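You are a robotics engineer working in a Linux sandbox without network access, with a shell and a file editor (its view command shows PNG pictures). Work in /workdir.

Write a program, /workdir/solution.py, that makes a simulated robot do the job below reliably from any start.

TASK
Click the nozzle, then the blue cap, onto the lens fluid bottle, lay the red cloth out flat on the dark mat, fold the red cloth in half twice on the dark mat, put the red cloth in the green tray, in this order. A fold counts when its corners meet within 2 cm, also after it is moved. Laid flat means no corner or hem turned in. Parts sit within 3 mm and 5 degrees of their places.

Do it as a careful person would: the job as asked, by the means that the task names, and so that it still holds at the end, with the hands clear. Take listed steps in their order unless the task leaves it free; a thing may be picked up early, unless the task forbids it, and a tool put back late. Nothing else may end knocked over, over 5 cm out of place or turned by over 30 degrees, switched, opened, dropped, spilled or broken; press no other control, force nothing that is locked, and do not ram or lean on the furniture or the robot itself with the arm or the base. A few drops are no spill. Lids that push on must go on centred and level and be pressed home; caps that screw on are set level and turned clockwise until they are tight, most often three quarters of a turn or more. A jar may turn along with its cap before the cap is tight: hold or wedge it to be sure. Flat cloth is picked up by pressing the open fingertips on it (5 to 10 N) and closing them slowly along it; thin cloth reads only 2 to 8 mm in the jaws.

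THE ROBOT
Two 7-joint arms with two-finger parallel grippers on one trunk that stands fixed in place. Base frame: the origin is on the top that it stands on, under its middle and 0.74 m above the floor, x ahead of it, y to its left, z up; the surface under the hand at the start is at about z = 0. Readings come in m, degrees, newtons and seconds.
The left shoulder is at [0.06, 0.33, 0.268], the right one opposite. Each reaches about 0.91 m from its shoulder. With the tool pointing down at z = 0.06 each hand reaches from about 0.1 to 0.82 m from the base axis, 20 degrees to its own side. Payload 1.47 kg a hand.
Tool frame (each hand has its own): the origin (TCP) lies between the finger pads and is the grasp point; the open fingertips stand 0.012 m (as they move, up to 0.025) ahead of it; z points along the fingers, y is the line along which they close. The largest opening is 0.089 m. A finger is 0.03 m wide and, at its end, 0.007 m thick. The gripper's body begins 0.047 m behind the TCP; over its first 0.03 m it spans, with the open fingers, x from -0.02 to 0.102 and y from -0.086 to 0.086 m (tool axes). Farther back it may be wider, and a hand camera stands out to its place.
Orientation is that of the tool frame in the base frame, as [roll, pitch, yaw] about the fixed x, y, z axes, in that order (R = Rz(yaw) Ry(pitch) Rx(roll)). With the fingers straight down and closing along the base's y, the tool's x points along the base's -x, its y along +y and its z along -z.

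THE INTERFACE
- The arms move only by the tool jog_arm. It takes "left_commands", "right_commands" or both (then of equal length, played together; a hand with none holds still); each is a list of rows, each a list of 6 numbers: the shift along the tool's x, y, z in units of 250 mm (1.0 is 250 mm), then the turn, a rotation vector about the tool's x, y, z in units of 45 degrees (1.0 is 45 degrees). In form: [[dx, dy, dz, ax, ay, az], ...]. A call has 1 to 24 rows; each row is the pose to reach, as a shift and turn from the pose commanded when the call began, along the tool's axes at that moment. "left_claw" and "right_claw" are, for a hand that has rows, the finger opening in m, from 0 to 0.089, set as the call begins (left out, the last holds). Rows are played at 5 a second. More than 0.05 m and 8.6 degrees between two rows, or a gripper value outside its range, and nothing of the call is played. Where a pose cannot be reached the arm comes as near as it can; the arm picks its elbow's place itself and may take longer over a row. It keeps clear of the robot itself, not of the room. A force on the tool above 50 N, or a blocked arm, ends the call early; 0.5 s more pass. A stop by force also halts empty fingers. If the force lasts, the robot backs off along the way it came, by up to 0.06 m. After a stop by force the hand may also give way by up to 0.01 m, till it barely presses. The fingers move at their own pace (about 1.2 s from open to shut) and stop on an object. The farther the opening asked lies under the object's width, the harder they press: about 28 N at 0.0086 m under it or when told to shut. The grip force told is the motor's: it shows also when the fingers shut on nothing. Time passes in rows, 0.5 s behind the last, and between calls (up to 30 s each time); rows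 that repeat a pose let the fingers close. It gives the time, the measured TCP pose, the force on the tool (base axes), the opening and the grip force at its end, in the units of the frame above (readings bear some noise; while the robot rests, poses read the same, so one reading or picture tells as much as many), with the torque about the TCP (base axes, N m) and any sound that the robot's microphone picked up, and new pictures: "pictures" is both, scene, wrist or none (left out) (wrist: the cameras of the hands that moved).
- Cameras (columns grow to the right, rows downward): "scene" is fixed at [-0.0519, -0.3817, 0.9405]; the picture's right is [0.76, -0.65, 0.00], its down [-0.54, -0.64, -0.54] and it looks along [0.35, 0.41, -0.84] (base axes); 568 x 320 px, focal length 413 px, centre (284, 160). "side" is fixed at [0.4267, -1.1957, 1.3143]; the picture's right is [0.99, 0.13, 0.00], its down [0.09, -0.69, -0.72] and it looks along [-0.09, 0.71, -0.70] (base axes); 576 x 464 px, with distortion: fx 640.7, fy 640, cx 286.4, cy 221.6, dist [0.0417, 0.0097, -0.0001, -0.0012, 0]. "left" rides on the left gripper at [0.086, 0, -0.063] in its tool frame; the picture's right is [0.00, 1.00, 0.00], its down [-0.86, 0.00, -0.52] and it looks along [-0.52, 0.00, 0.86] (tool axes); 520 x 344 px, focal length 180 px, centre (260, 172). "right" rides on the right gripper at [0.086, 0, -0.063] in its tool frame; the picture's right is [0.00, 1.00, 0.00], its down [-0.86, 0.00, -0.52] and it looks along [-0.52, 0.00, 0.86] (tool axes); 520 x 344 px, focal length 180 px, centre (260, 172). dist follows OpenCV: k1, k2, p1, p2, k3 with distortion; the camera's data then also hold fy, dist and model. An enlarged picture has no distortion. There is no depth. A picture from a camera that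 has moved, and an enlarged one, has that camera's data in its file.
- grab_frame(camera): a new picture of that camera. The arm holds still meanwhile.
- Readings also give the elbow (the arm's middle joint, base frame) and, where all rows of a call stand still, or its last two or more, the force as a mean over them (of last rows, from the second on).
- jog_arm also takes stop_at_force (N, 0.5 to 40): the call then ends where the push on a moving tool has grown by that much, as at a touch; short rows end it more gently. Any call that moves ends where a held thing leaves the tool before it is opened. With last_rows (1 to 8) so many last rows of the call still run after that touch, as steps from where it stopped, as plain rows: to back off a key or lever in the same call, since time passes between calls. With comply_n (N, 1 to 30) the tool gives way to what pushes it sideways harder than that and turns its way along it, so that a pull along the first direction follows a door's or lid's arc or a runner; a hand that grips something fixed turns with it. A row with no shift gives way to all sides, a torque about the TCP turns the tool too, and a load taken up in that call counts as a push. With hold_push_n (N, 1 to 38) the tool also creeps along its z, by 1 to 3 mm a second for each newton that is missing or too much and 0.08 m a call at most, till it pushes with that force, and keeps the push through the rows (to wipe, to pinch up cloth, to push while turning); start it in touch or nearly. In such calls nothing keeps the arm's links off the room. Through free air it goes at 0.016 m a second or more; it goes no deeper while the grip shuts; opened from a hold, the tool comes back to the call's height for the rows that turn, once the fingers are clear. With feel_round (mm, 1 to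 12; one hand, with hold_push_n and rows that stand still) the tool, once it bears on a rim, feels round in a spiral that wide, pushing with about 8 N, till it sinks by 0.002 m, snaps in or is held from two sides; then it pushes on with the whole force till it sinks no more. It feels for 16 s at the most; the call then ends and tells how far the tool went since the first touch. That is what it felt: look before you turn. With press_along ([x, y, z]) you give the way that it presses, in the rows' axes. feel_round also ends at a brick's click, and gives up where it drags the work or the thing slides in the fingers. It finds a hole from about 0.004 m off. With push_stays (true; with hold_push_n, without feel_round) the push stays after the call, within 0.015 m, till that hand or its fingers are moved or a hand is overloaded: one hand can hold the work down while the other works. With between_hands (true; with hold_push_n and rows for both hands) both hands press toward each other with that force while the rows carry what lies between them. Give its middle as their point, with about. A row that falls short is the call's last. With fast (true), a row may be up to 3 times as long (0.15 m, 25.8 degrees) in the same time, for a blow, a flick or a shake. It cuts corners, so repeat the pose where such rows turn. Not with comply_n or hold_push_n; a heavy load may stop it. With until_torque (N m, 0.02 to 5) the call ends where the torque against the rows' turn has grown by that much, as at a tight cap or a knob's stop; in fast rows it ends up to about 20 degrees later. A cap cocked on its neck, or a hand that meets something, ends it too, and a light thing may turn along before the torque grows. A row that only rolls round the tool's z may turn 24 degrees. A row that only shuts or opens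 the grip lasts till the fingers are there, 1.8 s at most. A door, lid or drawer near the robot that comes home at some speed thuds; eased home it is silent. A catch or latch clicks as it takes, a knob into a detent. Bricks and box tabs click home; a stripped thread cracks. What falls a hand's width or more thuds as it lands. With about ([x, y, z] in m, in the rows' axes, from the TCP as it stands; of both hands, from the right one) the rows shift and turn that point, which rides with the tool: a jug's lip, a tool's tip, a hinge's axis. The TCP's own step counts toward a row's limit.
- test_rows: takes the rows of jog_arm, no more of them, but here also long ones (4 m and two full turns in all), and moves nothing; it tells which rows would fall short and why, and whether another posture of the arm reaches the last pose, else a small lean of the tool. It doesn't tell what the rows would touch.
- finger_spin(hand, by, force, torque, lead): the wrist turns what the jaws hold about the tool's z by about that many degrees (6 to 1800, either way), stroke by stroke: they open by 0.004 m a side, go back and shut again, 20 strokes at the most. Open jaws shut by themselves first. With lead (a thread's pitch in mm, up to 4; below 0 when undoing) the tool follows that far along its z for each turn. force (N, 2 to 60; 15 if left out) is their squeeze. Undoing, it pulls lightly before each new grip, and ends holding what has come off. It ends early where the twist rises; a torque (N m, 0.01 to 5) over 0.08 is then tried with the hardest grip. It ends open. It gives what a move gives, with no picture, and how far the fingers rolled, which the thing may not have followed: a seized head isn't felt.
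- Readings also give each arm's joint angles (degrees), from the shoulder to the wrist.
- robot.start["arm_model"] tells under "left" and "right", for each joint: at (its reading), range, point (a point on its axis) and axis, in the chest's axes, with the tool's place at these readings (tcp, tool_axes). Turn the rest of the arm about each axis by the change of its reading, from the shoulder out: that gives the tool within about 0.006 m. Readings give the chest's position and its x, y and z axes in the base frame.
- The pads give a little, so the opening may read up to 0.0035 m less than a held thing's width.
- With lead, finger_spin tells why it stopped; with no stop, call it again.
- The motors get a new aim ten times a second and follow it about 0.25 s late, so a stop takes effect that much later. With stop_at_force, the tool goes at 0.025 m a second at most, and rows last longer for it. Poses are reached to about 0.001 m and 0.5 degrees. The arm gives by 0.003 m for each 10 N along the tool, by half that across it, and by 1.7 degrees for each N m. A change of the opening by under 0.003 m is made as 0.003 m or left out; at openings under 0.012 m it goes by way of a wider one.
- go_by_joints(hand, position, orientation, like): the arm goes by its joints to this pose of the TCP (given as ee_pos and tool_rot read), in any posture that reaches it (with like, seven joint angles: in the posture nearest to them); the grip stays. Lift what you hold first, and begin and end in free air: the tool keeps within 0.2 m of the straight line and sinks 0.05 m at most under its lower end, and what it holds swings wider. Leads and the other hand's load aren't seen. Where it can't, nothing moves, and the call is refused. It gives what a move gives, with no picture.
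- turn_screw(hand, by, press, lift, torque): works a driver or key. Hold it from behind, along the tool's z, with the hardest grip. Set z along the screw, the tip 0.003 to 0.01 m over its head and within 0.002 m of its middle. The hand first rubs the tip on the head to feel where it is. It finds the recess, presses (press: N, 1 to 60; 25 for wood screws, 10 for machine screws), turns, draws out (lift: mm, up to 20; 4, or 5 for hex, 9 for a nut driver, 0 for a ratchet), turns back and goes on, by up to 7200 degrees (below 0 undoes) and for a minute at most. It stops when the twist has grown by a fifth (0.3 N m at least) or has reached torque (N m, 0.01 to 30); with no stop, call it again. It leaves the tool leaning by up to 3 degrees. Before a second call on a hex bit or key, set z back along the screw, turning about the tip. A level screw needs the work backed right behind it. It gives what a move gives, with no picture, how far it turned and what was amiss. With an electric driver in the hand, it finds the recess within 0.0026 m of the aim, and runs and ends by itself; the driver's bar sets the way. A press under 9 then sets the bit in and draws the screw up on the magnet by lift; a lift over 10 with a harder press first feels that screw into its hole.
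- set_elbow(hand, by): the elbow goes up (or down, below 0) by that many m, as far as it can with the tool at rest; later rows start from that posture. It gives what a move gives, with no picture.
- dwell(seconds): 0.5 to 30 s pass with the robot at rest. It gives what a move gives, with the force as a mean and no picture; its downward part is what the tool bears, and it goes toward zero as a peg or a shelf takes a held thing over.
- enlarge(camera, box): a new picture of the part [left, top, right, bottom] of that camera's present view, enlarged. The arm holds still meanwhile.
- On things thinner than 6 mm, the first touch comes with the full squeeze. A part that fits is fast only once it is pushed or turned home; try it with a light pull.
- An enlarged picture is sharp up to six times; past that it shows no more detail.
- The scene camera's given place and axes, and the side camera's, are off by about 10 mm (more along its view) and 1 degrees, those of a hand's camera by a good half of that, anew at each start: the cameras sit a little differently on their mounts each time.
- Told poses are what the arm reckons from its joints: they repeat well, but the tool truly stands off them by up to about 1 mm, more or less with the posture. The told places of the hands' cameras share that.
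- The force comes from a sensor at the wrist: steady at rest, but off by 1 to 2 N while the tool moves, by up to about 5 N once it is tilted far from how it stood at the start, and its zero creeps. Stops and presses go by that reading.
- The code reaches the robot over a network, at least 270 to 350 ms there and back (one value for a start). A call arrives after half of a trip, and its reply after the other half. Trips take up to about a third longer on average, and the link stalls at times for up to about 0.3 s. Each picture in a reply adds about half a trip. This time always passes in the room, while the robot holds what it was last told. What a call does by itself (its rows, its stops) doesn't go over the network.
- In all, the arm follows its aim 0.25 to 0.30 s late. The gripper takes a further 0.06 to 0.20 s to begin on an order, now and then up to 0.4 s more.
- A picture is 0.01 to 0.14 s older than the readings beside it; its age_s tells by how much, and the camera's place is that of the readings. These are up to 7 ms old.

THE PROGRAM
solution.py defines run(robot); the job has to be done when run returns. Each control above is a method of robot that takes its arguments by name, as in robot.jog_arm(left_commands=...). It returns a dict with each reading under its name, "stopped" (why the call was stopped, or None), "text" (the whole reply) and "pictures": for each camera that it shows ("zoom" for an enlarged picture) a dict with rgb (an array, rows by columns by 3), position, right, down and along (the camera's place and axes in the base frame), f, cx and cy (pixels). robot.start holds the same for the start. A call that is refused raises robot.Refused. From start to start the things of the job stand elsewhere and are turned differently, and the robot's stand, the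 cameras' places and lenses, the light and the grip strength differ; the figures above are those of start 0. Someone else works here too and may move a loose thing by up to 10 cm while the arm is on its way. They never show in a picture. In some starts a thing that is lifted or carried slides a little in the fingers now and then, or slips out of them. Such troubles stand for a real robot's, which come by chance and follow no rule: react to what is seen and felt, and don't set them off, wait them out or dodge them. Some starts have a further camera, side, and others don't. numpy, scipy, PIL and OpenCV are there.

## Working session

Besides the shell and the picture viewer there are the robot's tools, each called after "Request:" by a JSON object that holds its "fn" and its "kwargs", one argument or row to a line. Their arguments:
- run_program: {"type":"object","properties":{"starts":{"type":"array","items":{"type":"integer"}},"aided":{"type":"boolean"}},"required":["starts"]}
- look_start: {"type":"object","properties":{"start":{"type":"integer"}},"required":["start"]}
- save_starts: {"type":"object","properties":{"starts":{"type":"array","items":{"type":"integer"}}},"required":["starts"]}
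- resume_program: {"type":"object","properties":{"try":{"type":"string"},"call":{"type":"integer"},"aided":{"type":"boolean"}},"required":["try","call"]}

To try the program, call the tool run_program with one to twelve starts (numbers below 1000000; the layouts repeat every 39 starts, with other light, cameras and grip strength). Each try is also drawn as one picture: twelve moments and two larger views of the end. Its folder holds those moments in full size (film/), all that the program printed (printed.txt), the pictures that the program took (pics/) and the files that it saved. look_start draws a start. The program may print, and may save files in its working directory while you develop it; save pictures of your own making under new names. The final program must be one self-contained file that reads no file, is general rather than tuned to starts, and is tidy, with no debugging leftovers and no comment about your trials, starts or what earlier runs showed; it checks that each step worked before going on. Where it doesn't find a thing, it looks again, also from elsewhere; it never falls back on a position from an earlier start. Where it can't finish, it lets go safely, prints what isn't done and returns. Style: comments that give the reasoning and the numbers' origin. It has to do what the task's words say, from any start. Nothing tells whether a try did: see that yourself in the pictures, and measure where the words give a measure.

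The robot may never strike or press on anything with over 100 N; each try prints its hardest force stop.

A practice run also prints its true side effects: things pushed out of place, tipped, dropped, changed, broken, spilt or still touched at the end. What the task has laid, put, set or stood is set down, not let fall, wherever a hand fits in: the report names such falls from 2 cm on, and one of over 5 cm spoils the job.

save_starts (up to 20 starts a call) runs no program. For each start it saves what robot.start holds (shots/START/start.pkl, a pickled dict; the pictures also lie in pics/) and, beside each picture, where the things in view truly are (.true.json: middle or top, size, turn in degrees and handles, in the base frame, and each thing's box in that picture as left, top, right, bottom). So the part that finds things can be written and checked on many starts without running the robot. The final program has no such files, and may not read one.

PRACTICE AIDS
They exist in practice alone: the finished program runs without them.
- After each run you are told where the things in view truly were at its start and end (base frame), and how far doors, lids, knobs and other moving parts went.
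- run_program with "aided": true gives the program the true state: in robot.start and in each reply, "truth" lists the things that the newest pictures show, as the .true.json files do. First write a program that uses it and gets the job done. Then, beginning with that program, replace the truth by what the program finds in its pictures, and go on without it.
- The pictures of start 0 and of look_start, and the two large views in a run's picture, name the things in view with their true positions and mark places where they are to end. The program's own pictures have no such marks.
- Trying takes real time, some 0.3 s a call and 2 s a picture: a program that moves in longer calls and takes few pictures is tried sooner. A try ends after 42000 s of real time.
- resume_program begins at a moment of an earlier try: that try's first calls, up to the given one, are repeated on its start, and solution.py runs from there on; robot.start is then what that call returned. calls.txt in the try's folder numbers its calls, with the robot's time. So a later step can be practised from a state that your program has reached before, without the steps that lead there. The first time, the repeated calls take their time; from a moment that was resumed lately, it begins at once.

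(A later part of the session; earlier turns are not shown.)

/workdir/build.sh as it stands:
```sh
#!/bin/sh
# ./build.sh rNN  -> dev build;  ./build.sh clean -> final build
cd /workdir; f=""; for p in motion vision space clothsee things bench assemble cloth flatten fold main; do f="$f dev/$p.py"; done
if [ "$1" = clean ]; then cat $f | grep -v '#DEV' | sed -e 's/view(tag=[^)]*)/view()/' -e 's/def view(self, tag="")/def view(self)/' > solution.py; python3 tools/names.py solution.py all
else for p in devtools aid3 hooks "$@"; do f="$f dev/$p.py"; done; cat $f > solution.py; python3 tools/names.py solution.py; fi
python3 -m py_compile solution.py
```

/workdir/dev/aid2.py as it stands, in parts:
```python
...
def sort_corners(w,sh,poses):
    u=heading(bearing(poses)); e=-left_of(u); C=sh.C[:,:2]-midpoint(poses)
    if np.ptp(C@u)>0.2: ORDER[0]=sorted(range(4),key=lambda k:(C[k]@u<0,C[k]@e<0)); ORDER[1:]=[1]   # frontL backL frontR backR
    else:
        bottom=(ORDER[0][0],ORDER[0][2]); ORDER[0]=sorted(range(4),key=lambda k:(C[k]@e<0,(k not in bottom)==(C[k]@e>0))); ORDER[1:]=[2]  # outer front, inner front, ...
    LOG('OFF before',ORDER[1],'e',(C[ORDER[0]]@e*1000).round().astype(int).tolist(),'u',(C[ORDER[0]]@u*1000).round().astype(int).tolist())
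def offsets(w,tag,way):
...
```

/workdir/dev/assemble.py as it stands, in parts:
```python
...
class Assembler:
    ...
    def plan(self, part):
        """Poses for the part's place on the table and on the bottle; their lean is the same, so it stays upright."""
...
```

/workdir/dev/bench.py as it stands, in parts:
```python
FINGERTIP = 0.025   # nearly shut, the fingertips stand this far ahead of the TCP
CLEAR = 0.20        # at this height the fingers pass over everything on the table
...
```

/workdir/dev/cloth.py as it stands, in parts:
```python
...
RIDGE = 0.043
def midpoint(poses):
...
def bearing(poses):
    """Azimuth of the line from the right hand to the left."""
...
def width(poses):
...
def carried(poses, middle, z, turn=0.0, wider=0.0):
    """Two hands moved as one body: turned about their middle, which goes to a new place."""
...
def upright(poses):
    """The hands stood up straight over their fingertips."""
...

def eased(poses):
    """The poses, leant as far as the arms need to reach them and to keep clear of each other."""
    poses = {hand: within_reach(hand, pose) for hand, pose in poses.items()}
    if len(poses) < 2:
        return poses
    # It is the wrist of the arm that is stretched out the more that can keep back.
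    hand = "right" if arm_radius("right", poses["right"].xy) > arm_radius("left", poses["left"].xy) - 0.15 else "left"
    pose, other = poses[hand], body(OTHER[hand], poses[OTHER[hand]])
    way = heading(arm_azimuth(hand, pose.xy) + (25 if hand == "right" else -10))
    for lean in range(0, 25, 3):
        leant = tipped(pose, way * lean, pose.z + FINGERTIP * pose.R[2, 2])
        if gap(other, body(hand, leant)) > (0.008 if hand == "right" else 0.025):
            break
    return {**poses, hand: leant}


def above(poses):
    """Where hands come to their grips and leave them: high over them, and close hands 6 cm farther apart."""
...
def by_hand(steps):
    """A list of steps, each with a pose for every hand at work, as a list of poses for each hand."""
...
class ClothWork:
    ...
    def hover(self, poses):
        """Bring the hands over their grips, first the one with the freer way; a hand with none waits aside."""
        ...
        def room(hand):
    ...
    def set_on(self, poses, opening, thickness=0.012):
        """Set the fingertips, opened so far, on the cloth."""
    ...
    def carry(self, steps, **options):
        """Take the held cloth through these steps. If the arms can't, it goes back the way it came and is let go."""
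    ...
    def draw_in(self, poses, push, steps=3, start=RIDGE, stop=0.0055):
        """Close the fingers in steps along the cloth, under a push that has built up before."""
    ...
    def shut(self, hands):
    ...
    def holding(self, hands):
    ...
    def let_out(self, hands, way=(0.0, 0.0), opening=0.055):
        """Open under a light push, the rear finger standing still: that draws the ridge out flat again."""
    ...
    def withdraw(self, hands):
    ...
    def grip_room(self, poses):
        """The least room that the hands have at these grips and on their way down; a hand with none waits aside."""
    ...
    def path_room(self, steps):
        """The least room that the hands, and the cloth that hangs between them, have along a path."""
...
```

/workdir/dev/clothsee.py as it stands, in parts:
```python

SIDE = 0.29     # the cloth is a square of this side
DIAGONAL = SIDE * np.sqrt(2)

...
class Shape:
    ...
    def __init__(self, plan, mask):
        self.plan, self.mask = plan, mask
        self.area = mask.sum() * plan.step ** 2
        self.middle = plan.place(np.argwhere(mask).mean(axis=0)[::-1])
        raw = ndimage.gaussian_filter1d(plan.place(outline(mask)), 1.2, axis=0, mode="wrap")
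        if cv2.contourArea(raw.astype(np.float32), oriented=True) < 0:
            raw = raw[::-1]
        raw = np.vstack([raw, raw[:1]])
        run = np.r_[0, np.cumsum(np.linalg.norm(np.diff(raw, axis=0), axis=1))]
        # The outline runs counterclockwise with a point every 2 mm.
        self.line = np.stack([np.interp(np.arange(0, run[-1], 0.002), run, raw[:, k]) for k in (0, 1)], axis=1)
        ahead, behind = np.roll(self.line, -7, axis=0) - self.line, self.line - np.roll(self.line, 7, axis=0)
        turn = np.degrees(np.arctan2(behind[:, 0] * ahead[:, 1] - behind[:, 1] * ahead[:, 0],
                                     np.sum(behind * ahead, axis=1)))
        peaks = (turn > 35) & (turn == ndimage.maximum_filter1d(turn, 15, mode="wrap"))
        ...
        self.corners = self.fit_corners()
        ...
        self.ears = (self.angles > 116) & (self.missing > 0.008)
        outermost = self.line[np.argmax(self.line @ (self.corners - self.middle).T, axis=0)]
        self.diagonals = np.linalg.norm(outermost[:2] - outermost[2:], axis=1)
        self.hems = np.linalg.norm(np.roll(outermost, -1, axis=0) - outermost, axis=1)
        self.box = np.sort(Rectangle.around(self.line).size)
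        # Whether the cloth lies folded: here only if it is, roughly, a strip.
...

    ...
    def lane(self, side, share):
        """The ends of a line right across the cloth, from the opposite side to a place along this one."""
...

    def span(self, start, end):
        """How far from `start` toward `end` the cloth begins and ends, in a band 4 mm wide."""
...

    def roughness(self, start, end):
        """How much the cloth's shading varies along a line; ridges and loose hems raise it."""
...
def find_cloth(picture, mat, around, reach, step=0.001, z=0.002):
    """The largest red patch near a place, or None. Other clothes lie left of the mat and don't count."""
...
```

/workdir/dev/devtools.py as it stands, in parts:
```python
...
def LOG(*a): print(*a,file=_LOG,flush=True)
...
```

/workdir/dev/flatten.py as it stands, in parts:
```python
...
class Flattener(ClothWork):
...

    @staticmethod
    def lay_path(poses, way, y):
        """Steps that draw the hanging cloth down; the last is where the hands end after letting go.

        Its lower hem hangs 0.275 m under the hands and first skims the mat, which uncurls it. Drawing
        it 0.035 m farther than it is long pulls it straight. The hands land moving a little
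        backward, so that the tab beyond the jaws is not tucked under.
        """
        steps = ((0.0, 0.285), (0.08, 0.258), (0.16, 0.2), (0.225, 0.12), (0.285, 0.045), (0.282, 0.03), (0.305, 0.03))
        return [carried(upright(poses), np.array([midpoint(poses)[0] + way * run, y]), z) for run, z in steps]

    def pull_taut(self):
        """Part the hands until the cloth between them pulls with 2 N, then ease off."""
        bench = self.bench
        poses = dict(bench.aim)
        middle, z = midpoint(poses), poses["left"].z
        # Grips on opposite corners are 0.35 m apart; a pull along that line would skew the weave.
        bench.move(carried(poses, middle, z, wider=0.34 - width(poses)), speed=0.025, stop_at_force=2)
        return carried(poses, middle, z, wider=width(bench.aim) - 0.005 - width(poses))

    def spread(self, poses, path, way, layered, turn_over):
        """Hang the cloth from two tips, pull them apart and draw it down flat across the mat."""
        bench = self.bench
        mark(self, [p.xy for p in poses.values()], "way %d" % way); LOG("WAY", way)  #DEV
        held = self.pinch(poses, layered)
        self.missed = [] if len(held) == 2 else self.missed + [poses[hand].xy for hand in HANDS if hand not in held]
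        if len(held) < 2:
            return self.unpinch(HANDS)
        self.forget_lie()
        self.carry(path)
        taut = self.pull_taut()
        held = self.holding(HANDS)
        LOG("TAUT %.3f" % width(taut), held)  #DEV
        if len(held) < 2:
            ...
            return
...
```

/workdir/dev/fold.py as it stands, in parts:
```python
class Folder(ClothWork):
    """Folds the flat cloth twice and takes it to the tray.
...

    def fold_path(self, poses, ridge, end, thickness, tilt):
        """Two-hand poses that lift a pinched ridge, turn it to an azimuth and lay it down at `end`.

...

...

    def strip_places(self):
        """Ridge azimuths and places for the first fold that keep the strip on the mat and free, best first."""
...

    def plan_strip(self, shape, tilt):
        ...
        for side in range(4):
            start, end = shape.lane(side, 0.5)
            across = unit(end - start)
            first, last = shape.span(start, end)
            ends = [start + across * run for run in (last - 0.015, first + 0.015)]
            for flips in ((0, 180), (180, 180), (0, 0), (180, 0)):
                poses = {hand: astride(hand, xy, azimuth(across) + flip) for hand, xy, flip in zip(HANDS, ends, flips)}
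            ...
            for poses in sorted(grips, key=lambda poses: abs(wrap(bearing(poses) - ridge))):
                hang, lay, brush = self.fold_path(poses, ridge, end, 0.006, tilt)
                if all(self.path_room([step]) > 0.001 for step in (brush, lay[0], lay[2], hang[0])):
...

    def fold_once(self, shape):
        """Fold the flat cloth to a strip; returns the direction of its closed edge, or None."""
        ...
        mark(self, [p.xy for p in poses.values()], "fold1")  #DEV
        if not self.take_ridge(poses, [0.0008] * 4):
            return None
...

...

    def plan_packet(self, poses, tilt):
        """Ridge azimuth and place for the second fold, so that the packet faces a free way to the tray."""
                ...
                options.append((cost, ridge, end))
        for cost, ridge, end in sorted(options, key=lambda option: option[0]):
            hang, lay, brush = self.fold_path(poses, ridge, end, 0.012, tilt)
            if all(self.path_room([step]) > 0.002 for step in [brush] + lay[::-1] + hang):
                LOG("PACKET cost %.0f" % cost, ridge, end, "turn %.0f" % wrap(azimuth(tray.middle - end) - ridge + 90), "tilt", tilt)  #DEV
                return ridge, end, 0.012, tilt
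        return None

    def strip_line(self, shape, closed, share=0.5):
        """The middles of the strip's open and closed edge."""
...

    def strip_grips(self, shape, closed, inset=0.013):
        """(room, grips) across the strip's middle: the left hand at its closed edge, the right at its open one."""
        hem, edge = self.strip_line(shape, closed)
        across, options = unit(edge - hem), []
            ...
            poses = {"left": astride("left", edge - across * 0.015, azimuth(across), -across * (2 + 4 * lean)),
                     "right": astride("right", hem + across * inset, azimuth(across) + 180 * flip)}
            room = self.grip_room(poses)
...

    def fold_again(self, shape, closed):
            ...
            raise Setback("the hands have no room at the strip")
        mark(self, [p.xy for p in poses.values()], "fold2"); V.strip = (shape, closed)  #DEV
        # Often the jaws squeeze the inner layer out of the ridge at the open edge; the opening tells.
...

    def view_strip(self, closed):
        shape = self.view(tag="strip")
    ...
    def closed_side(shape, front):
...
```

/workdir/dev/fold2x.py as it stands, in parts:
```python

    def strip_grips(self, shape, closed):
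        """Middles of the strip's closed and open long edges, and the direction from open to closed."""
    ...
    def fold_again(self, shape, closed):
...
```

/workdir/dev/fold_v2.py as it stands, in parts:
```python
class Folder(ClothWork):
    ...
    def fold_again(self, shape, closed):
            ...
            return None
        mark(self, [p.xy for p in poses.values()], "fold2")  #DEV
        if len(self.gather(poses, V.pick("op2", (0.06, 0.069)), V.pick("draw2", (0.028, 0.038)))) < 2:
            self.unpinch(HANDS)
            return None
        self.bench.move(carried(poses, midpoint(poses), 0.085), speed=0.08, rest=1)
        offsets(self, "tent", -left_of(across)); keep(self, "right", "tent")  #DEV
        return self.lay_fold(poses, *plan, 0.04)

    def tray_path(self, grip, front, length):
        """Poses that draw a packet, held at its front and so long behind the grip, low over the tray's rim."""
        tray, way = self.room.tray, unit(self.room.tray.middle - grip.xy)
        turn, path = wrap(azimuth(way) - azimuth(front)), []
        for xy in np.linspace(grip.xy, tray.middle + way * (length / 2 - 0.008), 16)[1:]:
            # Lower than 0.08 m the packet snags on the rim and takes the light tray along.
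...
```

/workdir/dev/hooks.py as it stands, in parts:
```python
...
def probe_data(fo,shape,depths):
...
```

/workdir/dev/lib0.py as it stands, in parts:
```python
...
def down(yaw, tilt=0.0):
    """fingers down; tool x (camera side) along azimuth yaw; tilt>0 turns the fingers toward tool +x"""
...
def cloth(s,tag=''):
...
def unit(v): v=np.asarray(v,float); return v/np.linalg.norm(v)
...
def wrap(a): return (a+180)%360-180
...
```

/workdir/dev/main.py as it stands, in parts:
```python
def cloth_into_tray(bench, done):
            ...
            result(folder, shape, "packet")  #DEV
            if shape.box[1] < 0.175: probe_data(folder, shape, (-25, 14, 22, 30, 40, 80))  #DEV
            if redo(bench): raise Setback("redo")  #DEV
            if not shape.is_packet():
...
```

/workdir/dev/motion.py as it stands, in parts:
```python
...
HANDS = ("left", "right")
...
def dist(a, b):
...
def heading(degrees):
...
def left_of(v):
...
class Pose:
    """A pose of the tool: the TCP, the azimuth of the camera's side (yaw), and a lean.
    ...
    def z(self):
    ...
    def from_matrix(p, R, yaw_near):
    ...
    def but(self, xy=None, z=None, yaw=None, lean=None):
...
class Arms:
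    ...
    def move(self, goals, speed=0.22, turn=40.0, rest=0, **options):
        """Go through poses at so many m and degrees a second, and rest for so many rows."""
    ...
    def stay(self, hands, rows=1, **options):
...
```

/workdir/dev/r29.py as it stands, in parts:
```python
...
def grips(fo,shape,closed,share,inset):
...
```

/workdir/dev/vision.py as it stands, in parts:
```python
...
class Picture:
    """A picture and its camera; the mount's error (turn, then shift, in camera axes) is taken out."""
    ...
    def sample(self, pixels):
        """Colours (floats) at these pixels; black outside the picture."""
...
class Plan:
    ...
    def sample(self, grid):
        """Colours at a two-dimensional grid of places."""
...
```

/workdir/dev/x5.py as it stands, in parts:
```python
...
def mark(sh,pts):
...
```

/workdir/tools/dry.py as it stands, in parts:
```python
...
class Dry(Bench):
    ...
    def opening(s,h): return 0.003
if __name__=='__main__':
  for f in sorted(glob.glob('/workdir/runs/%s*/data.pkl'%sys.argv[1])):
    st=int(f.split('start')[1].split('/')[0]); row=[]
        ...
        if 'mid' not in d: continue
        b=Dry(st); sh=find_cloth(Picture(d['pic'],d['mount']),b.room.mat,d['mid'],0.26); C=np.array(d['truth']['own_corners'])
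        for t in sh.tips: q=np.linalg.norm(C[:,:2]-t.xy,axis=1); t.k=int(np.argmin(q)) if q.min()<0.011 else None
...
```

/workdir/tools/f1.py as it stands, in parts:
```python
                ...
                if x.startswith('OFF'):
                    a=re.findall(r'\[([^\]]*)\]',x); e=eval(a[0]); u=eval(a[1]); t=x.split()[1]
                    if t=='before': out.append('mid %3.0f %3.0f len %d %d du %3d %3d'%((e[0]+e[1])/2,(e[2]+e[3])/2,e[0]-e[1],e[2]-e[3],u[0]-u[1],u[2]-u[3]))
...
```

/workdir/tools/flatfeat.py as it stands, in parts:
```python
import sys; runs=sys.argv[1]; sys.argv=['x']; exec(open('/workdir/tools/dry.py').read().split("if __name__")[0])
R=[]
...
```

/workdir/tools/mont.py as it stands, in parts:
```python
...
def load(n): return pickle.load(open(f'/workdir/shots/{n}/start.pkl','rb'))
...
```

```bash
cd /workdir && cat > tools/f1b.py <<'E'
import sys,re; sys.argv=['x']; exec(open('/workdir/tools/dry.py').read().split("if __name__")[0])
R=[]
for f in sorted(sum((glob.glob('/workdir/runs/%s*/data.pkl'%r) for r in '044,045,046,047,048,049,051,059,061'.split(',')),[])):
  st=int(f.split('start')[1].split('/')[0]); b=Dry(st); D={d['n']:d for d in pickle.load(open(f,'rb')) if 'mid' in d}
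  L=open(f.replace('data.pkl','log.txt')).read().split('\n')
  for i,l in enumerate(L):
    if not l.startswith('FOLD1'): continue
    n=int([x for x in L[:i] if x.startswith('LOOK')][-1].split()[1]); d=D[n]
    bef=[x for x in L[i:i+3] if x.startswith('OFF before')]; hung=[x for x in L[i:i+45] if x.startswith('OFF hung 1')]
    if not bef or not hung: continue
    e0,u0=[np.array(eval(a))/1000 for a in re.findall(r'\[([^\]]*)\]',bef[0])]; z=eval(re.findall(r'\[([^\]]*)\]',hung[0])[2])
    br=float(l.split(']')[1].split()[0]); u=heading(br); e=-left_of(u)
    sh=find_cloth(Picture(d['pic'],d['mount']),b.room.mat,d['mid'],0.26); C=np.array(d['truth']['own_corners'])[:,:2]; m=C.mean(0)
    C=C[sorted(range(4),key=lambda k:((C[k]-m)@u<0,(C[k]-m)@e<0))]
    out=sh.line[np.argmax(sh.line@(sh.corners-sh.middle).T,axis=0)]; O=np.array([min(out,key=lambda o:dist(o,c)) for c in C])
    for h in (0,2):
        mid=(e0[h]+e0[h+1])/2; err=((O[h]+O[h+1]-C[h]-C[h+1])/2)@e; ln=dist(C[h],C[h+1]); inn=u*(1 if h else -1)*0.012
        a,c=O[h]+inn,O[h+1]+inn; light=np.log(sh.plan.sample(np.linspace(a,c,100)[None,4:-4])[0,:,0]+5); light=ndimage.gaussian_filter1d(light,1); light-=ndimage.gaussian_filter1d(light,8); rf,rb=(light[:46]**2).sum(),(light[46:]**2).sum()
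        shift=max(.297-ln,0)/2*(rf-rb)/(rf+rb+0.002)
        R.append((z[h]-z[h+1],f[14:17],st,n,h,round(mid*1000,1),round(err*1000,1),round(ln*1000),round(shift*1000,1)))
A=np.array([[r[0],r[5],r[6],r[7],r[8]] for r in R]); print(len(R),'mid',A[:,1].mean(),A[:,1].std(),'err of outermost',A[:,2].mean(),A[:,2].std())
for r in sorted(R):
    if abs(r[0])>9 or abs(r[5]+r[8])>7: print(*r)
ok=abs(A[:,0])<12; print(np.linalg.lstsq(np.c_[A[ok][:,[1,4]],np.ones(ok.sum())],A[ok,0],rcond=None)[0])
E
python3 tools/f1b.py
```

```text
204 mid 0.7990196078431373 3.2276834131156367 err of outermost -0.5926470588235294 1.60443467929935
-38 047 7 8 0 14.0 0.5 276 4.5
-36 061 4 15 0 8.5 -2.9 283 -0.7
-34 049 1 8 2 10.0 1.1 290 2.1
-34 061 28 7 0 0.5 -1.9 286 3.5
-23 051 26 8 0 7.0 -0.8 293 0.5
-20 049 18 7 0 7.5 -1.5 286 -3.3
-10 059 20 15 0 8.0 -9.1 285 0.2
-5 059 8 5 2 6.5 -0.9 291 0.8
0 049 10 4 0 3.0 -0.2 284 5.1
2 045 4 12 2 0.0 1.4 281 7.7
3 045 11 8 0 -3.5 -2.5 281 -4.5
3 048 1 6 0 -3.0 -0.9 286 -4.3
4 047 23 11 2 -3.5 -0.3 279 -5.7
10 048 17 26 2 -7.5 3.7 283 -1.4
10 049 26 10 0 -6.0 -1.8 276 -1.2
12 049 6 7 0 -5.5 6.1 278 -4.5
13 048 17 16 0 -8.0 5.3 278 5.8
15 048 2 5 2 -8.5 -0.7 282 -2.4
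17 061 21 7 2 -6.0 0.7 290 -1.8
18 048 6 19 2 0.5 1.8 283 -2.7
19 049 2 6 2 -4.5 -0.9 287 -3.6
[-0.6513  0.0571  0.2969]
```

```bash
cd /workdir && cp dev/fold.py dev/fold_v13.py && cp dev/cloth.py dev/cloth_v8.py && cp dev/clothsee.py dev/clothsee_v3.py && cp dev/main.py dev/main_v3.py && cp dev/flatten.py dev/flatten_v10.py && python3 - <<'E'
import re
def sub(f,a,b):
    s=open(f).read(); assert s.count(a)==1,(f,a,s.count(a)); open(f,'w').write(s.replace(a,b))
def between(f,a,z,b):
    s=open(f).read(); i=s.index(a); j=s.index(z,i); open(f,'w').write(s[:i]+b+s[j:])
f='dev/clothsee.py'
sub(f,'''        outermost = self.line[np.argmax(self.line @ (self.corners - self.middle).T, axis=0)]
        self.diagonals = np.linalg.norm(outermost[:2] - outermost[2:], axis=1)
        self.hems = np.linalg.norm(np.roll(outermost, -1, axis=0) - outermost, axis=1)
''','''        self.outermost = self.line[np.argmax(self.line @ (self.corners - self.middle).T, axis=0)]
        self.diagonals = np.linalg.norm(self.outermost[:2] - self.outermost[2:], axis=1)
        self.hems = np.linalg.norm(np.roll(self.outermost, -1, axis=0) - self.outermost, axis=1)
''')
sub(f,'''    def span(self, start, end):''','''    def side_middle(self, side):
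        """The middle of a side's own length. What the side falls short by lies in its ripples."""
        a, b = np.roll(self.outermost, -side, axis=0)[:2]
        way = unit(b - a)
        ripples = [self.roughness(end + left_of(way) * 0.012 + unit(other - end) * 0.012, (a + b) / 2 + left_of(way) * 0.012) ** 2
                   for end, other in ((a, b), (b, a))]
        return (a + b) / 2 + way * max(TAUT - dist(a, b), 0) / 2 * (ripples[1] - ripples[0]) / (sum(ripples) + 1e-6)

    def middle_line(self, side):
        """The ends of the line that halves the cloth, from the opposite side to this one."""
        start, end = self.side_middle(side + 2), self.side_middle(side)
        return [start + unit(end - start) * run for run in self.span(start, end)]

    def span(self, start, end):''')
sub(f,'''SIDE = 0.29     # the cloth is a square of this side
''','''SIDE = 0.29     # the cloth is a square of this side as it lies,
TAUT = 0.296    # and of this with its ripples pulled out
''')
f='dev/cloth.py'
sub(f,'''def eased(poses):''','''def swung(grips, middle, height, turn=0.0, tilt=0.0, slope=0.0):
    """Two hands that took hold on the table, moved as one body by the point between their fingertips.

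    They slope down toward the right hand, tilt back about the line between them and turn about the vertical.
    """
    line, pivot = bearing(grips), np.append(midpoint(upright(grips)), 0)
    R = Rotation.from_euler("z", line + turn, degrees=True) * Rotation.from_euler("zyx", [-line, -slope, tilt], degrees=True)
    return {hand: Pose.from_matrix(np.append(middle, height) + R.apply(pose.p - pivot), R.as_matrix() @ pose.R, pose.yaw + turn)
            for hand, pose in grips.items()}


def eased(poses):''')
f='dev/fold.py'
between(f,'    def fold_path(','    def strip_places','''    @staticmethod
    def fold_path(grips, ridge, end, layers, tilt):
        """Two-hand poses that lift a pinched ridge, turn it to an azimuth and lay it down at `end`.

        Where the layers bend out of the jaws, the upper ones take the shorter way and so stick out
        behind. The fingers are therefore tilted back, which lessens that bend: for four layers all
        the way, for two only at the end.
        """
        way, turn, middle = heading(ridge - 90), wrap(ridge - bearing(grips)), midpoint(grips)
        hang = [swung(grips, middle + (end - way * 0.235 - middle) * t, 0.178, turn * t) for t in np.linspace(0, 1, 5)]
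        # The cloth lies 3 mm thick a layer at its bend, and fingers that have bitten deeper need room too.
        low = 0.003 * layers + (FINGERTIP - grips["right"].z) * np.cos(np.radians(tilt))
        # The ridge's distance before its last place, and its height; the halves hang 0.148 m under it.
        steps = ((0.235, 0.165), (0.225, 0.132), (0.16, 0.112), (0.065, low + 0.026), (0.022, low + 0.002))
        lay = [swung(grips, end - way * before, height, turn, tilt * (layers > 2 or before < 0.1)) for before, height in steps]
        # Going on a little with the jaws ajar, the rear finger brushes the ridge down.
        return hang, lay, {hand: pose.but(xy=pose.xy + way * 0.037, z=pose.z + 0.004) for hand, pose in lay[-1].items()}

    def lay_fold(self, grips, ridge, end, layers, tilt):
        bench, way = self.bench, heading(ridge - 90)
        hang, lay, brush = self.fold_path(grips, ridge, end, layers, tilt)
        self.carry(hang + lay[:1], speed=0.1, turn=28, rest=3)
        offsets(self, "hung", way)  #DEV
        self.carry(lay[1:], speed=0.12, turn=30, rest=1)
        offsets(self, "laid", way)  #DEV
        bench.stay(HANDS, 2, claw=0.022)
        bench.move(by_hand([brush, carried(brush, midpoint(brush), 0.09)]), speed=0.08)
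        bench.move(above(carried(hang[-1], midpoint(brush) - way * 0.04, CLEAR)))
        offsets(self, "released", way)  #DEV
        self.room.things["cloth"] = end - way * SIDE / 4
        return way

''')
sub(f,'''            start, end = shape.lane(side, 0.5)
            across = unit(end - start)
            first, last = shape.span(start, end)
            ends = [start + across * run for run in (last - 0.015, first + 0.015)]
''','''            start, end = shape.middle_line(side)
            across = unit(end - start)
            ends = (end - across * 0.015, start + across * 0.015)
''')
sub(f,"self.fold_path(poses, ridge, end, 0.006, tilt)","self.fold_path(poses, ridge, end, 2, tilt)")
between(f,'        if not self.take_ridge(poses, [0.0008] * 4):','    def plan_packet','''        if not self.take_ridge(poses):
            return None
        self.room.ridge = float(np.clip(min(map(self.bench.opening, HANDS)), 0.0018, 0.0024))
        self.carry([carried(poses, midpoint(poses), 0.10)], speed=0.1, rest=1)
        return self.lay_fold(carried(poses, midpoint(poses), FINGERTIP, wider=0.003), ridge, end, 2, tilt)

    def take_ridge(self, poses):
        """Pinch with both hands until each holds a ridge.

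        From 6 mm on, a piece of cloth is wedged flat across the jaws. The hands try again on the very
        spot, where the cloth has a crease by then; a new look would only add another beside it.
        """
        bench, push = self.bench, 7
        self.hover(poses)
        for _ in range(4):
            self.set_on(poses, RIDGE)
            bench.stay(HANDS, 3, hold_push_n=push)
            self.draw_in(poses, push)
            if len(self.shut(HANDS)) < 2:
                push = min(push + 4, 15)
            elif max(map(bench.opening, HANDS)) < 0.006:
                return True
            self.let_out(HANDS, opening=RIDGE + 0.004)
        self.withdraw(HANDS)
        return False

    def catch_inner(self, grips):
        """Let the right hand take hold anew in the air, deeper, so that it has the inner layer too.

        With the ridge sloping by 52 degrees the layers hang from the left hand in balance, one
        inside the other, and stay so when the right hand opens.
        """
        bench, middle = self.bench, midpoint(upright(grips))
        deeper = {**grips, "right": grips["right"].but(z=FINGERTIP - 0.021)}

        def room(place):
            return min(0.006, *(self.path_room([swung(poses, *place, slope=52)]) for poses in (grips, deeper)))

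        place = max(((middle + (x, y), 0.19, turn) for turn in (0, 15, 30) for x in (0, 0.05) for y in (0, -0.05, -0.1)), key=room)
        LOG("REGRIP room %.3f" % room(place), place[0] - middle, place[2])  #DEV
        # The ridge slopes as it rises, so that the inner layer never hangs out of balance.
        rise = [swung(grips, middle, height, slope=slope) for height, slope in ((0.048, 22), (0.067, 45))]
        self.carry(rise + [swung(grips, *place, slope=52)], speed=0.1, turn=25, rest=2)
        offsets(self, "sloped", heading(bearing(grips) - 90))  #DEV
        for _ in range(3):
            if not self.holding(["left"]):
                break
            bench.stay(["right"], 3, claw=0.052)
            self.carry([swung(deeper, *place, slope=52)], speed=0.06, rest=1)
            bench.stay(["right"], 2, claw=0.0)
            LOG("PINCH", [("right", bench.opening("right"))]); offsets(self, "caught", heading(bearing(grips) - 90))  #DEV
            if bench.opening("right") < 0.006:
                break
        return deeper

''')
sub(f,"self.fold_path(poses, ridge, end, 0.012, tilt)","self.fold_path(poses, ridge, end, 4, tilt)")
sub(f,"return ridge, end, 0.012, tilt","return ridge, end, 4, tilt")
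between(f,'    def strip_line','    def strip_grips','')
sub(f,"def strip_grips(self, shape, closed, inset=0.013):","def strip_grips(self, shape, closed):")
sub(f,"hem, edge = self.strip_line(shape, closed)","hem, edge = shape.middle_line(self.closed_side(shape, closed))")
sub(f,"hem + across * inset","hem + across * 0.014")
between(f,'        mark(self, [p.xy for p in poses.values()], "fold2")','    def view_strip','''        mark(self, [p.xy for p in poses.values()], "fold2")  #DEV
        if not self.take_ridge(poses):
            return None
        OUT.append("w%.0f" % (1e4 * self.bench.opening("right")))  #DEV
        # Often the jaws squeeze the inner layer out of the ridge at the open edge; the opening tells.
        # With both layers in them they read nearly twice as much as with one.
        if self.bench.opening("right") < 1.7 * self.room.ridge:
            poses = self.catch_inner(poses)
        else:
            self.carry([carried(poses, midpoint(poses), 0.085)], speed=0.08, rest=1)
        return self.lay_fold(poses, *plan)

''')
E
cat tools/dry.py | head -60; cat tools/dry2.py
```

```text
import sys,json,glob,time,os,pickle,collections
os.chdir('/tmp'); g={}; exec(open('/workdir/solution.py').read(),g); globals().update(g)
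out=[]; g['LOG']=lambda *a:out.append(' '.join(map(str,a)))
for n in ('mark','offsets','sort_corners','keep','peek'): g[n]=lambda *a,**k:None
g['V'].now['bare']=(0.04,0.013,0.004)
class Dry(Bench):
    def __init__(s,start):
        T={}
        for f in glob.glob(f'/workdir/shots/{start%39}/pics/*.true.json'):
            for t in json.load(open(f))['things']: T[t['name']]=t
        r=s.room=Room(); r.mat=Rectangle(T['dark mat']['top'][:2],0,(0.45,0.5)); r.tray=Rectangle(T['green tray']['centre'][:2],T['green tray']['yaw'],(0.222,0.222)); r.things=dict(bottle=np.array(T['lens fluid bottle']['centre'][:2]),cloth=0)
        s.parking={'left':Pose((0.26,max(0.48,r.mat.middle[1]+0.36)),0.28,10),'right':Pose((0.33,-0.27),0.30,0)}; s.aim=dict(s.parking); s.worst=1; s.reading=collections.defaultdict(float)
    def play(s,paths,claw=None,**o):
        for i in range(0,len(next(iter(paths.values()))),2):
            m=s.room.margin({**s.aim,**{h:p[i] for h,p in paths.items()}})
            if m<s.worst: s.worst=m; s.at={h:(p[i].p.round(2),round(p[i].yaw)) for h,p in paths.items()}
        for h,p in paths.items(): s.aim[h]=p[-1]
        return True
    def go(s,h,p): s.aim[h]=p; return True
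    def can_go(s,g): return True
    def touch(s,h,p,t=0): s.aim[h]=p
    def opening(s,h): return 0.003
if __name__=='__main__':
  for f in sorted(glob.glob('/workdir/runs/%s*/data.pkl'%sys.argv[1])):
    st=int(f.split('start')[1].split('/')[0]); row=[]
    for d in pickle.load(open(f,'rb')):
        if 'mid' not in d: continue
        b=Dry(st); sh=find_cloth(Picture(d['pic'],d['mount']),b.room.mat,d['mid'],0.26); C=np.array(d['truth']['own_corners'])
        for t in sh.tips: q=np.linalg.norm(C[:,:2]-t.xy,axis=1); t.k=int(np.argmin(q)) if q.min()<0.011 else None
        b=Dry(st); fl=Flattener(b); fo=Folder(b); out.clear(); V.now['stand']=True; t0=time.time()
        fo.view=lambda tag:sh
        if d['tag']=='strip': r=('F2' if fo.fold_again(sh,heading(35)) is not None else 'noF2')
        elif d['tag']=='packet': r=('T'+[l for l in out if l.startswith('CARRY')][0][10:] if fo.to_tray(sh,heading(-60)) is not None else 'noT')
        elif d['tag']=='flat':
            it=iter([sh]); fl.view=lambda tag:next(it)
            try: fl.lay_flat(); r='F1' if fo.fold_once(sh) is not None else 'noF1'
            except StopIteration:
                p=[l for l in out if l.startswith(('PAIR','SWEEP','SLIDE'))]; r=('sw'+'x'*(len(p)-1) if p[-1].startswith('SW') else 'SLIDE' if p[-1].startswith('SL') else 'p'+''.join(x[0] for x in p[-1].split()[1:3])+('o' if 'True' in p[-1] else '')) if p else 'fetch'
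        else: continue
        if len(row)>15 and r[0] in 'ps': continue
        row.append('%.2f:%s%s%s'%(d['truth']['lies_open'],r,'{%d}'%(time.time()-t0) if time.time()-t0>4 else '','(%d)'%(b.worst*1000) if b.worst<-0.005 else ''))
        if b.worst<-0.008 and len(sys.argv)>2: print('    ',row[-1],b.at)
    print(st,*row)
import sys
exec(open('/workdir/tools/dry.py').read().split("if __name__")[0])
Dry.force=lambda s,h:np.zeros(3)
Dry.opening=lambda s,h:0.002
def act():
    p=[l for l in out if l.startswith(('PAIR','SWEEP','SMOOTH','FETCH','WAY'))]
    return ''.join({'PA':lambda l:'p'+''.join(x[-1] for x in l.split()[1:3])+('o' if 'True' in l else ''),'WA':lambda l:'+' if '-1' not in l else '-','SW':lambda l:'x' if 'room -' in l else 'sw','SM':lambda l:'X' if 'room -' in l else 'sm','FE':lambda l:'F'}[l[:2]](l) for l in p)
lo=float(sys.argv[2]); only=sys.argv[3].split(',') if len(sys.argv)>3 else None
for f in sorted(glob.glob('/workdir/runs/%s*/data.pkl'%sys.argv[1])):
    st=int(f.split('start')[1].split('/')[0]); row=[]
    if only and str(st) not in only: continue
    for d in pickle.load(open(f,'rb')):
        if d.get('tag')!='flat' or d['truth']['lies_open']<lo or len(row)>11: continue
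        b=Dry(st); sh=find_cloth(Picture(d['pic'],d['mount']),b.room.mat,d['mid'],0.26); C=np.array(d['truth']['own_corners'])
        for t in sh.tips: q=np.linalg.norm(C[:,:2]-t.xy,axis=1); t.k=int(np.argmin(q)) if q.min()<0.011 else None
        fl=Flattener(b); res=[]; t0=time.time()
        for k in range(2 if sh.ears.any() else 1):
            out.clear(); b.aim=dict(b.parking); it=iter([sh]); fl.view=lambda tag:next(it); begin=fl.begin; fl.begin=lambda:None
            try: fl.lay_flat([]); res.append('OK'); break
            except StopIteration: res.append(act())
            if 'p' in res[-1]: break
        row.append('%d:%.2f%s:%s%s%s'%(d['n'],d['truth']['lies_open'],'e'*int(sh.ears.sum()),'>'.join(res),'{%d}'%(time.time()-t0) if time.time()-t0>6 else '','(%d)'%(b.worst*1000) if b.worst<-0.005 else ''))
    print(st,*row,flush=True)
```

```bash
cd /workdir && cat > dev/r34.py <<'E'
UNTIL=750; AGAIN_UNTIL=400
E
python3 - <<'E'
s=open('/workdir/dev/main.py').read()
s=s.replace("            if shape.box[1] < 0.175: probe_data(folder, shape, (-25, 14, 22, 30, 40, 80))  #DEV\n","")
open('/workdir/dev/main.py','w').write(s)
E
./build.sh r34; cat > tools/dry3.py <<'E'
import sys
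exec(open('/workdir/tools/dry.py').read().split("if __name__")[0])
Dry.force=lambda s,h:np.zeros(3)
Dry.opening=lambda s,h:0.002
seen=set()
for f in sorted(sum((glob.glob('/workdir/runs/%s*/data.pkl'%r) for r in sys.argv[1].split(',')),[]),reverse=True):
    st=int(f.split('start')[1].split('/')[0]); row=[]; prev=None
    if st in seen: continue
    F=[float(l.split()[1]) for l in open(f.replace('data.pkl','log.txt')) if l.startswith('FOLD1')]
    for d in pickle.load(open(f,'rb')):
        if 'mid' not in d: continue
        if d['tag']=='strip' and prev['tag']=='flat':
          seen.add(st)
          for x in (prev,d):
            b=Dry(st); sh=find_cloth(Picture(x['pic'],x['mount']),b.room.mat,x['mid'],0.26); fo=Folder(b); out.clear(); t0=time.time()
            try: r=fo.fold_once(sh) if x is prev else fo.fold_again(sh,heading(F[0]-90))
            except Setback as e: row.append(str(e))
            row+=[re.sub(r'\s+',' ',l)[:60] for l in out if l.startswith(('REGRIP',))]+['t'+l.split()[-1] for l in out if l.startswith(('FOLD1','PACKET'))]+['(%d)'%(b.worst*1000),'%.0fs'%(time.time()-t0)]
            if b.worst<-0.006: row.append(str(b.at).replace('array',''))
          print(f[14:17],st,*row,flush=True); break
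        prev=d
E
python3 tools/dry3.py 049,051,059,061
```

```text
061 4 t35 (23) 0s REGRIP room 0.004 [0. 0.] 0 t40 (3) 0s
061 30 t35 (13) 0s REGRIP room 0.006 [0. 0.] 0 t40 (7) 0s
061 29 t35 (26) 0s REGRIP room 0.005 [0. 0.] 0 t40 (4) 0s
061 28 t35 (8) 0s REGRIP room 0.006 [0. 0.] 0 t40 (-2) 1s
061 27 t35 (-6) 0s {'left': (([0.41, 0.35, 0.11]), -55), 'right': (([0.57, 0.12, 0.11]), 127)} REGRIP room 0.002 [0. 0.] 0 t40 (1) 0s
061 21 t35 (13) 0s REGRIP room 0.006 [0. 0.] 0 t40 (5) 0s
061 20 t35 (8) 0s REGRIP room 0.006 [0. 0.] 0 t40 (3) 1s
061 13 t35 (2) 0s REGRIP room 0.006 [0. 0.] 0 t40 (8) 1s
061 12 t35 (11) 0s REGRIP room 0.006 [0. 0.] 0 t40 (0) 0s
059 9 t35 (16) 0s REGRIP room 0.006 [0. 0.] 0 t40 (7) 0s
059 8 t35 (12) 0s REGRIP room 0.006 [0. 0.] 0 t40 (7) 0s
059 5 t35 (19) 0s REGRIP room 0.006 [0. 0.] 0 t40 (9) 0s
059 17 t35 (0) 0s REGRIP room 0.006 [0. 0.] 0 t40 (2) 1s
059 16 t35 (1) 0s REGRIP room 0.002 [0. 0.] 0 t40 (-4) 0s
059 14 t35 (25) 0s REGRIP room 0.006 [0. 0.] 0 t40 (7) 0s
059 11 t35 (26) 0s the hands have no room at the strip (1000) 28s
059 0 t35 (15) 0s REGRIP room 0.006 [0. 0.] 0 t40 (6) 0s
051 7 t35 (6) 0s REGRIP room 0.006 [0. 0.] 0 t40 (-1) 1s
051 6 t35 (26) 0s REGRIP room 0.005 [0. 0.] 0 t40 (5) 0s
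051 3 t35 (9) 0s REGRIP room 0.006 [0. 0.] 0 t40 (8) 0s
051 26 t35 (12) 0s REGRIP room 0.006 [0. 0.] 0 t40 (6) 0s
051 2 t35 (11) 0s REGRIP room 0.006 [0. 0.] 0 t40 (5) 0s
051 19 t35 (13) 0s REGRIP room 0.006 [0. 0.] 0 t40 (6) 0s
051 18 t35 (6) 0s REGRIP room 0.006 [0. 0.] 0 t40 (6) 0s
051 15 t35 (9) 0s REGRIP room 0.006 [0. 0.] 0 t40 (3) 0s
051 10 t35 (7) 0s REGRIP room 0.006 [0. 0.] 0 t40 (0) 1s
051 1 t35 (10) 0s REGRIP room 0.006 [0. 0.] 0 t40 (0) 1s
```

```bash
cd /workdir && grep -E "^(FOLD|PACKET|TRAY|CALIB)" runs/059_start11/log.txt | cut -c1-130; cat > /tmp/t.py <<'E'
import sys
exec(open('/workdir/tools/dry.py').read().split("if __name__")[0])
D=[d for d in pickle.load(open('/workdir/runs/059_start11/data.pkl','rb')) if d['tag']=='strip']
b=Dry(11); x=D[0]; sh=find_cloth(Picture(x['pic'],x['mount']),b.room.mat,x['mid'],0.26); fo=Folder(b)
F=[float(l.split()[1]) for l in open('/workdir/runs/059_start11/log.txt') if l.startswith('FOLD1')]
room,poses=fo.strip_grips(sh,heading(F[0]-90)); print(room,{h:(p.p,p.yaw,p.lean) for h,p in poses.items()},width(poses),sh.outermost,sh.corners,b.room.things)
hang,lay,brush=fo.fold_path(poses,25,np.array([0.38,0.08]),4,40); print([round(1000*fo.path_room([s])) for s in hang+lay+[brush]])
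E
python3 /tmp/t.py
```

```text
CALIB 0.1273153702236609 [0.4039 0.2304] [0.4489 0.4985] {'left': array([ 0.0023, -0.0111,  0.001 ,  0.0012,  0.0035, -0.0072]), '
TRAY [ 0.5757 -0.1017] 1.0230302810668945 [0.2246 0.2233] ([0.576, -0.104, 0.011], -89.0, 0)
FOLD1 125 [0.4633 0.222 ] 87 tilt 35
-0.000743668458251534 {'left': (array([0.4585, 0.2174, 0.025 ]), 44.624344491621585, array([-4.2704, -4.2147])), 'right': (array([0.3751, 0.1351, 0.025 ]), 224.62434449162157, array([0., 0.]))} 0.11714200705043494 [[0.3686 0.3352]
 [0.2672 0.2373]
 [0.4772 0.0272]
 [0.5555 0.108 ]] [[0.3718 0.3374]
 [0.2629 0.2403]
 [0.4652 0.0137]
 [0.5653 0.1153]] {'bottle': array([ 0.405, -0.056]), 'cloth': 0}
[-1, 9, 15, 13, 8, 9, 15, 15, 18, -3, -33]
```

```bash
cd /workdir && cat > tools/ed.py <<'E'
def sub(f,a,b):
    f='/workdir/dev/'+f+'.py'; s=open(f).read(); assert s.count(a)==1,(f,a,s.count(a)); open(f,'w').write(s.replace(a,b))
def between(f,a,z,b):
    f='/workdir/dev/'+f+'.py'; s=open(f).read(); i=s.index(a); j=s.index(z,i) if z else len(s); open(f,'w').write(s[:i]+b+s[j:])
E
python3 - <<'E'
exec(open('/workdir/tools/ed.py').read())
sub('fold','''        for cost, ridge, end in sorted(options, key=lambda option: option[0]):
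            hang, lay, brush = self.fold_path(poses, ridge, end, 4, tilt)
            if all(self.path_room([step]) > 0.002 for step''','''        least = min(0.002, self.grip_room(poses) - 0.001)
        for cost, ridge, end in sorted(options, key=lambda option: option[0]):
            hang, lay, brush = self.fold_path(poses, ridge, end, 4, tilt)
            if all(self.path_room([step]) > least for step''')
E
./build.sh r34; python3 tools/dry3.py 059_start11,044,045,046,047,048 | awk '{print}' | grep -v "room 0.006 \[0. 0.\] 0 t40 ([0-9]"; cat > dev/r35.py <<'E'
def run(robot):
    import time; t=time.time()
    for _ in range(2): robot.dwell(seconds=6)
    print('wall',round(t)%10000,round(time.time())%10000)
E
```

```text
059 11 t35 (26) 0s REGRIP room -0.001 [0. 0.] 0 t40 (-1) 0s
048 1 t35 (8) 0s REGRIP room 0.006 [0. 0.] 0 t40 (-1) 1s
046 7 t35 (9) 0s REGRIP room 0.006 [0. 0.] 0 t40 (-2) 1s
045 12 t35 (10) 0s REGRIP room 0.000 [0. 0.] 0 t40 (0) 0s
```

```bash
cd /workdir && rm dev/r35.py; cat dev/r34.py; ./build.sh r34
```

```text
UNTIL=750; AGAIN_UNTIL=400
```

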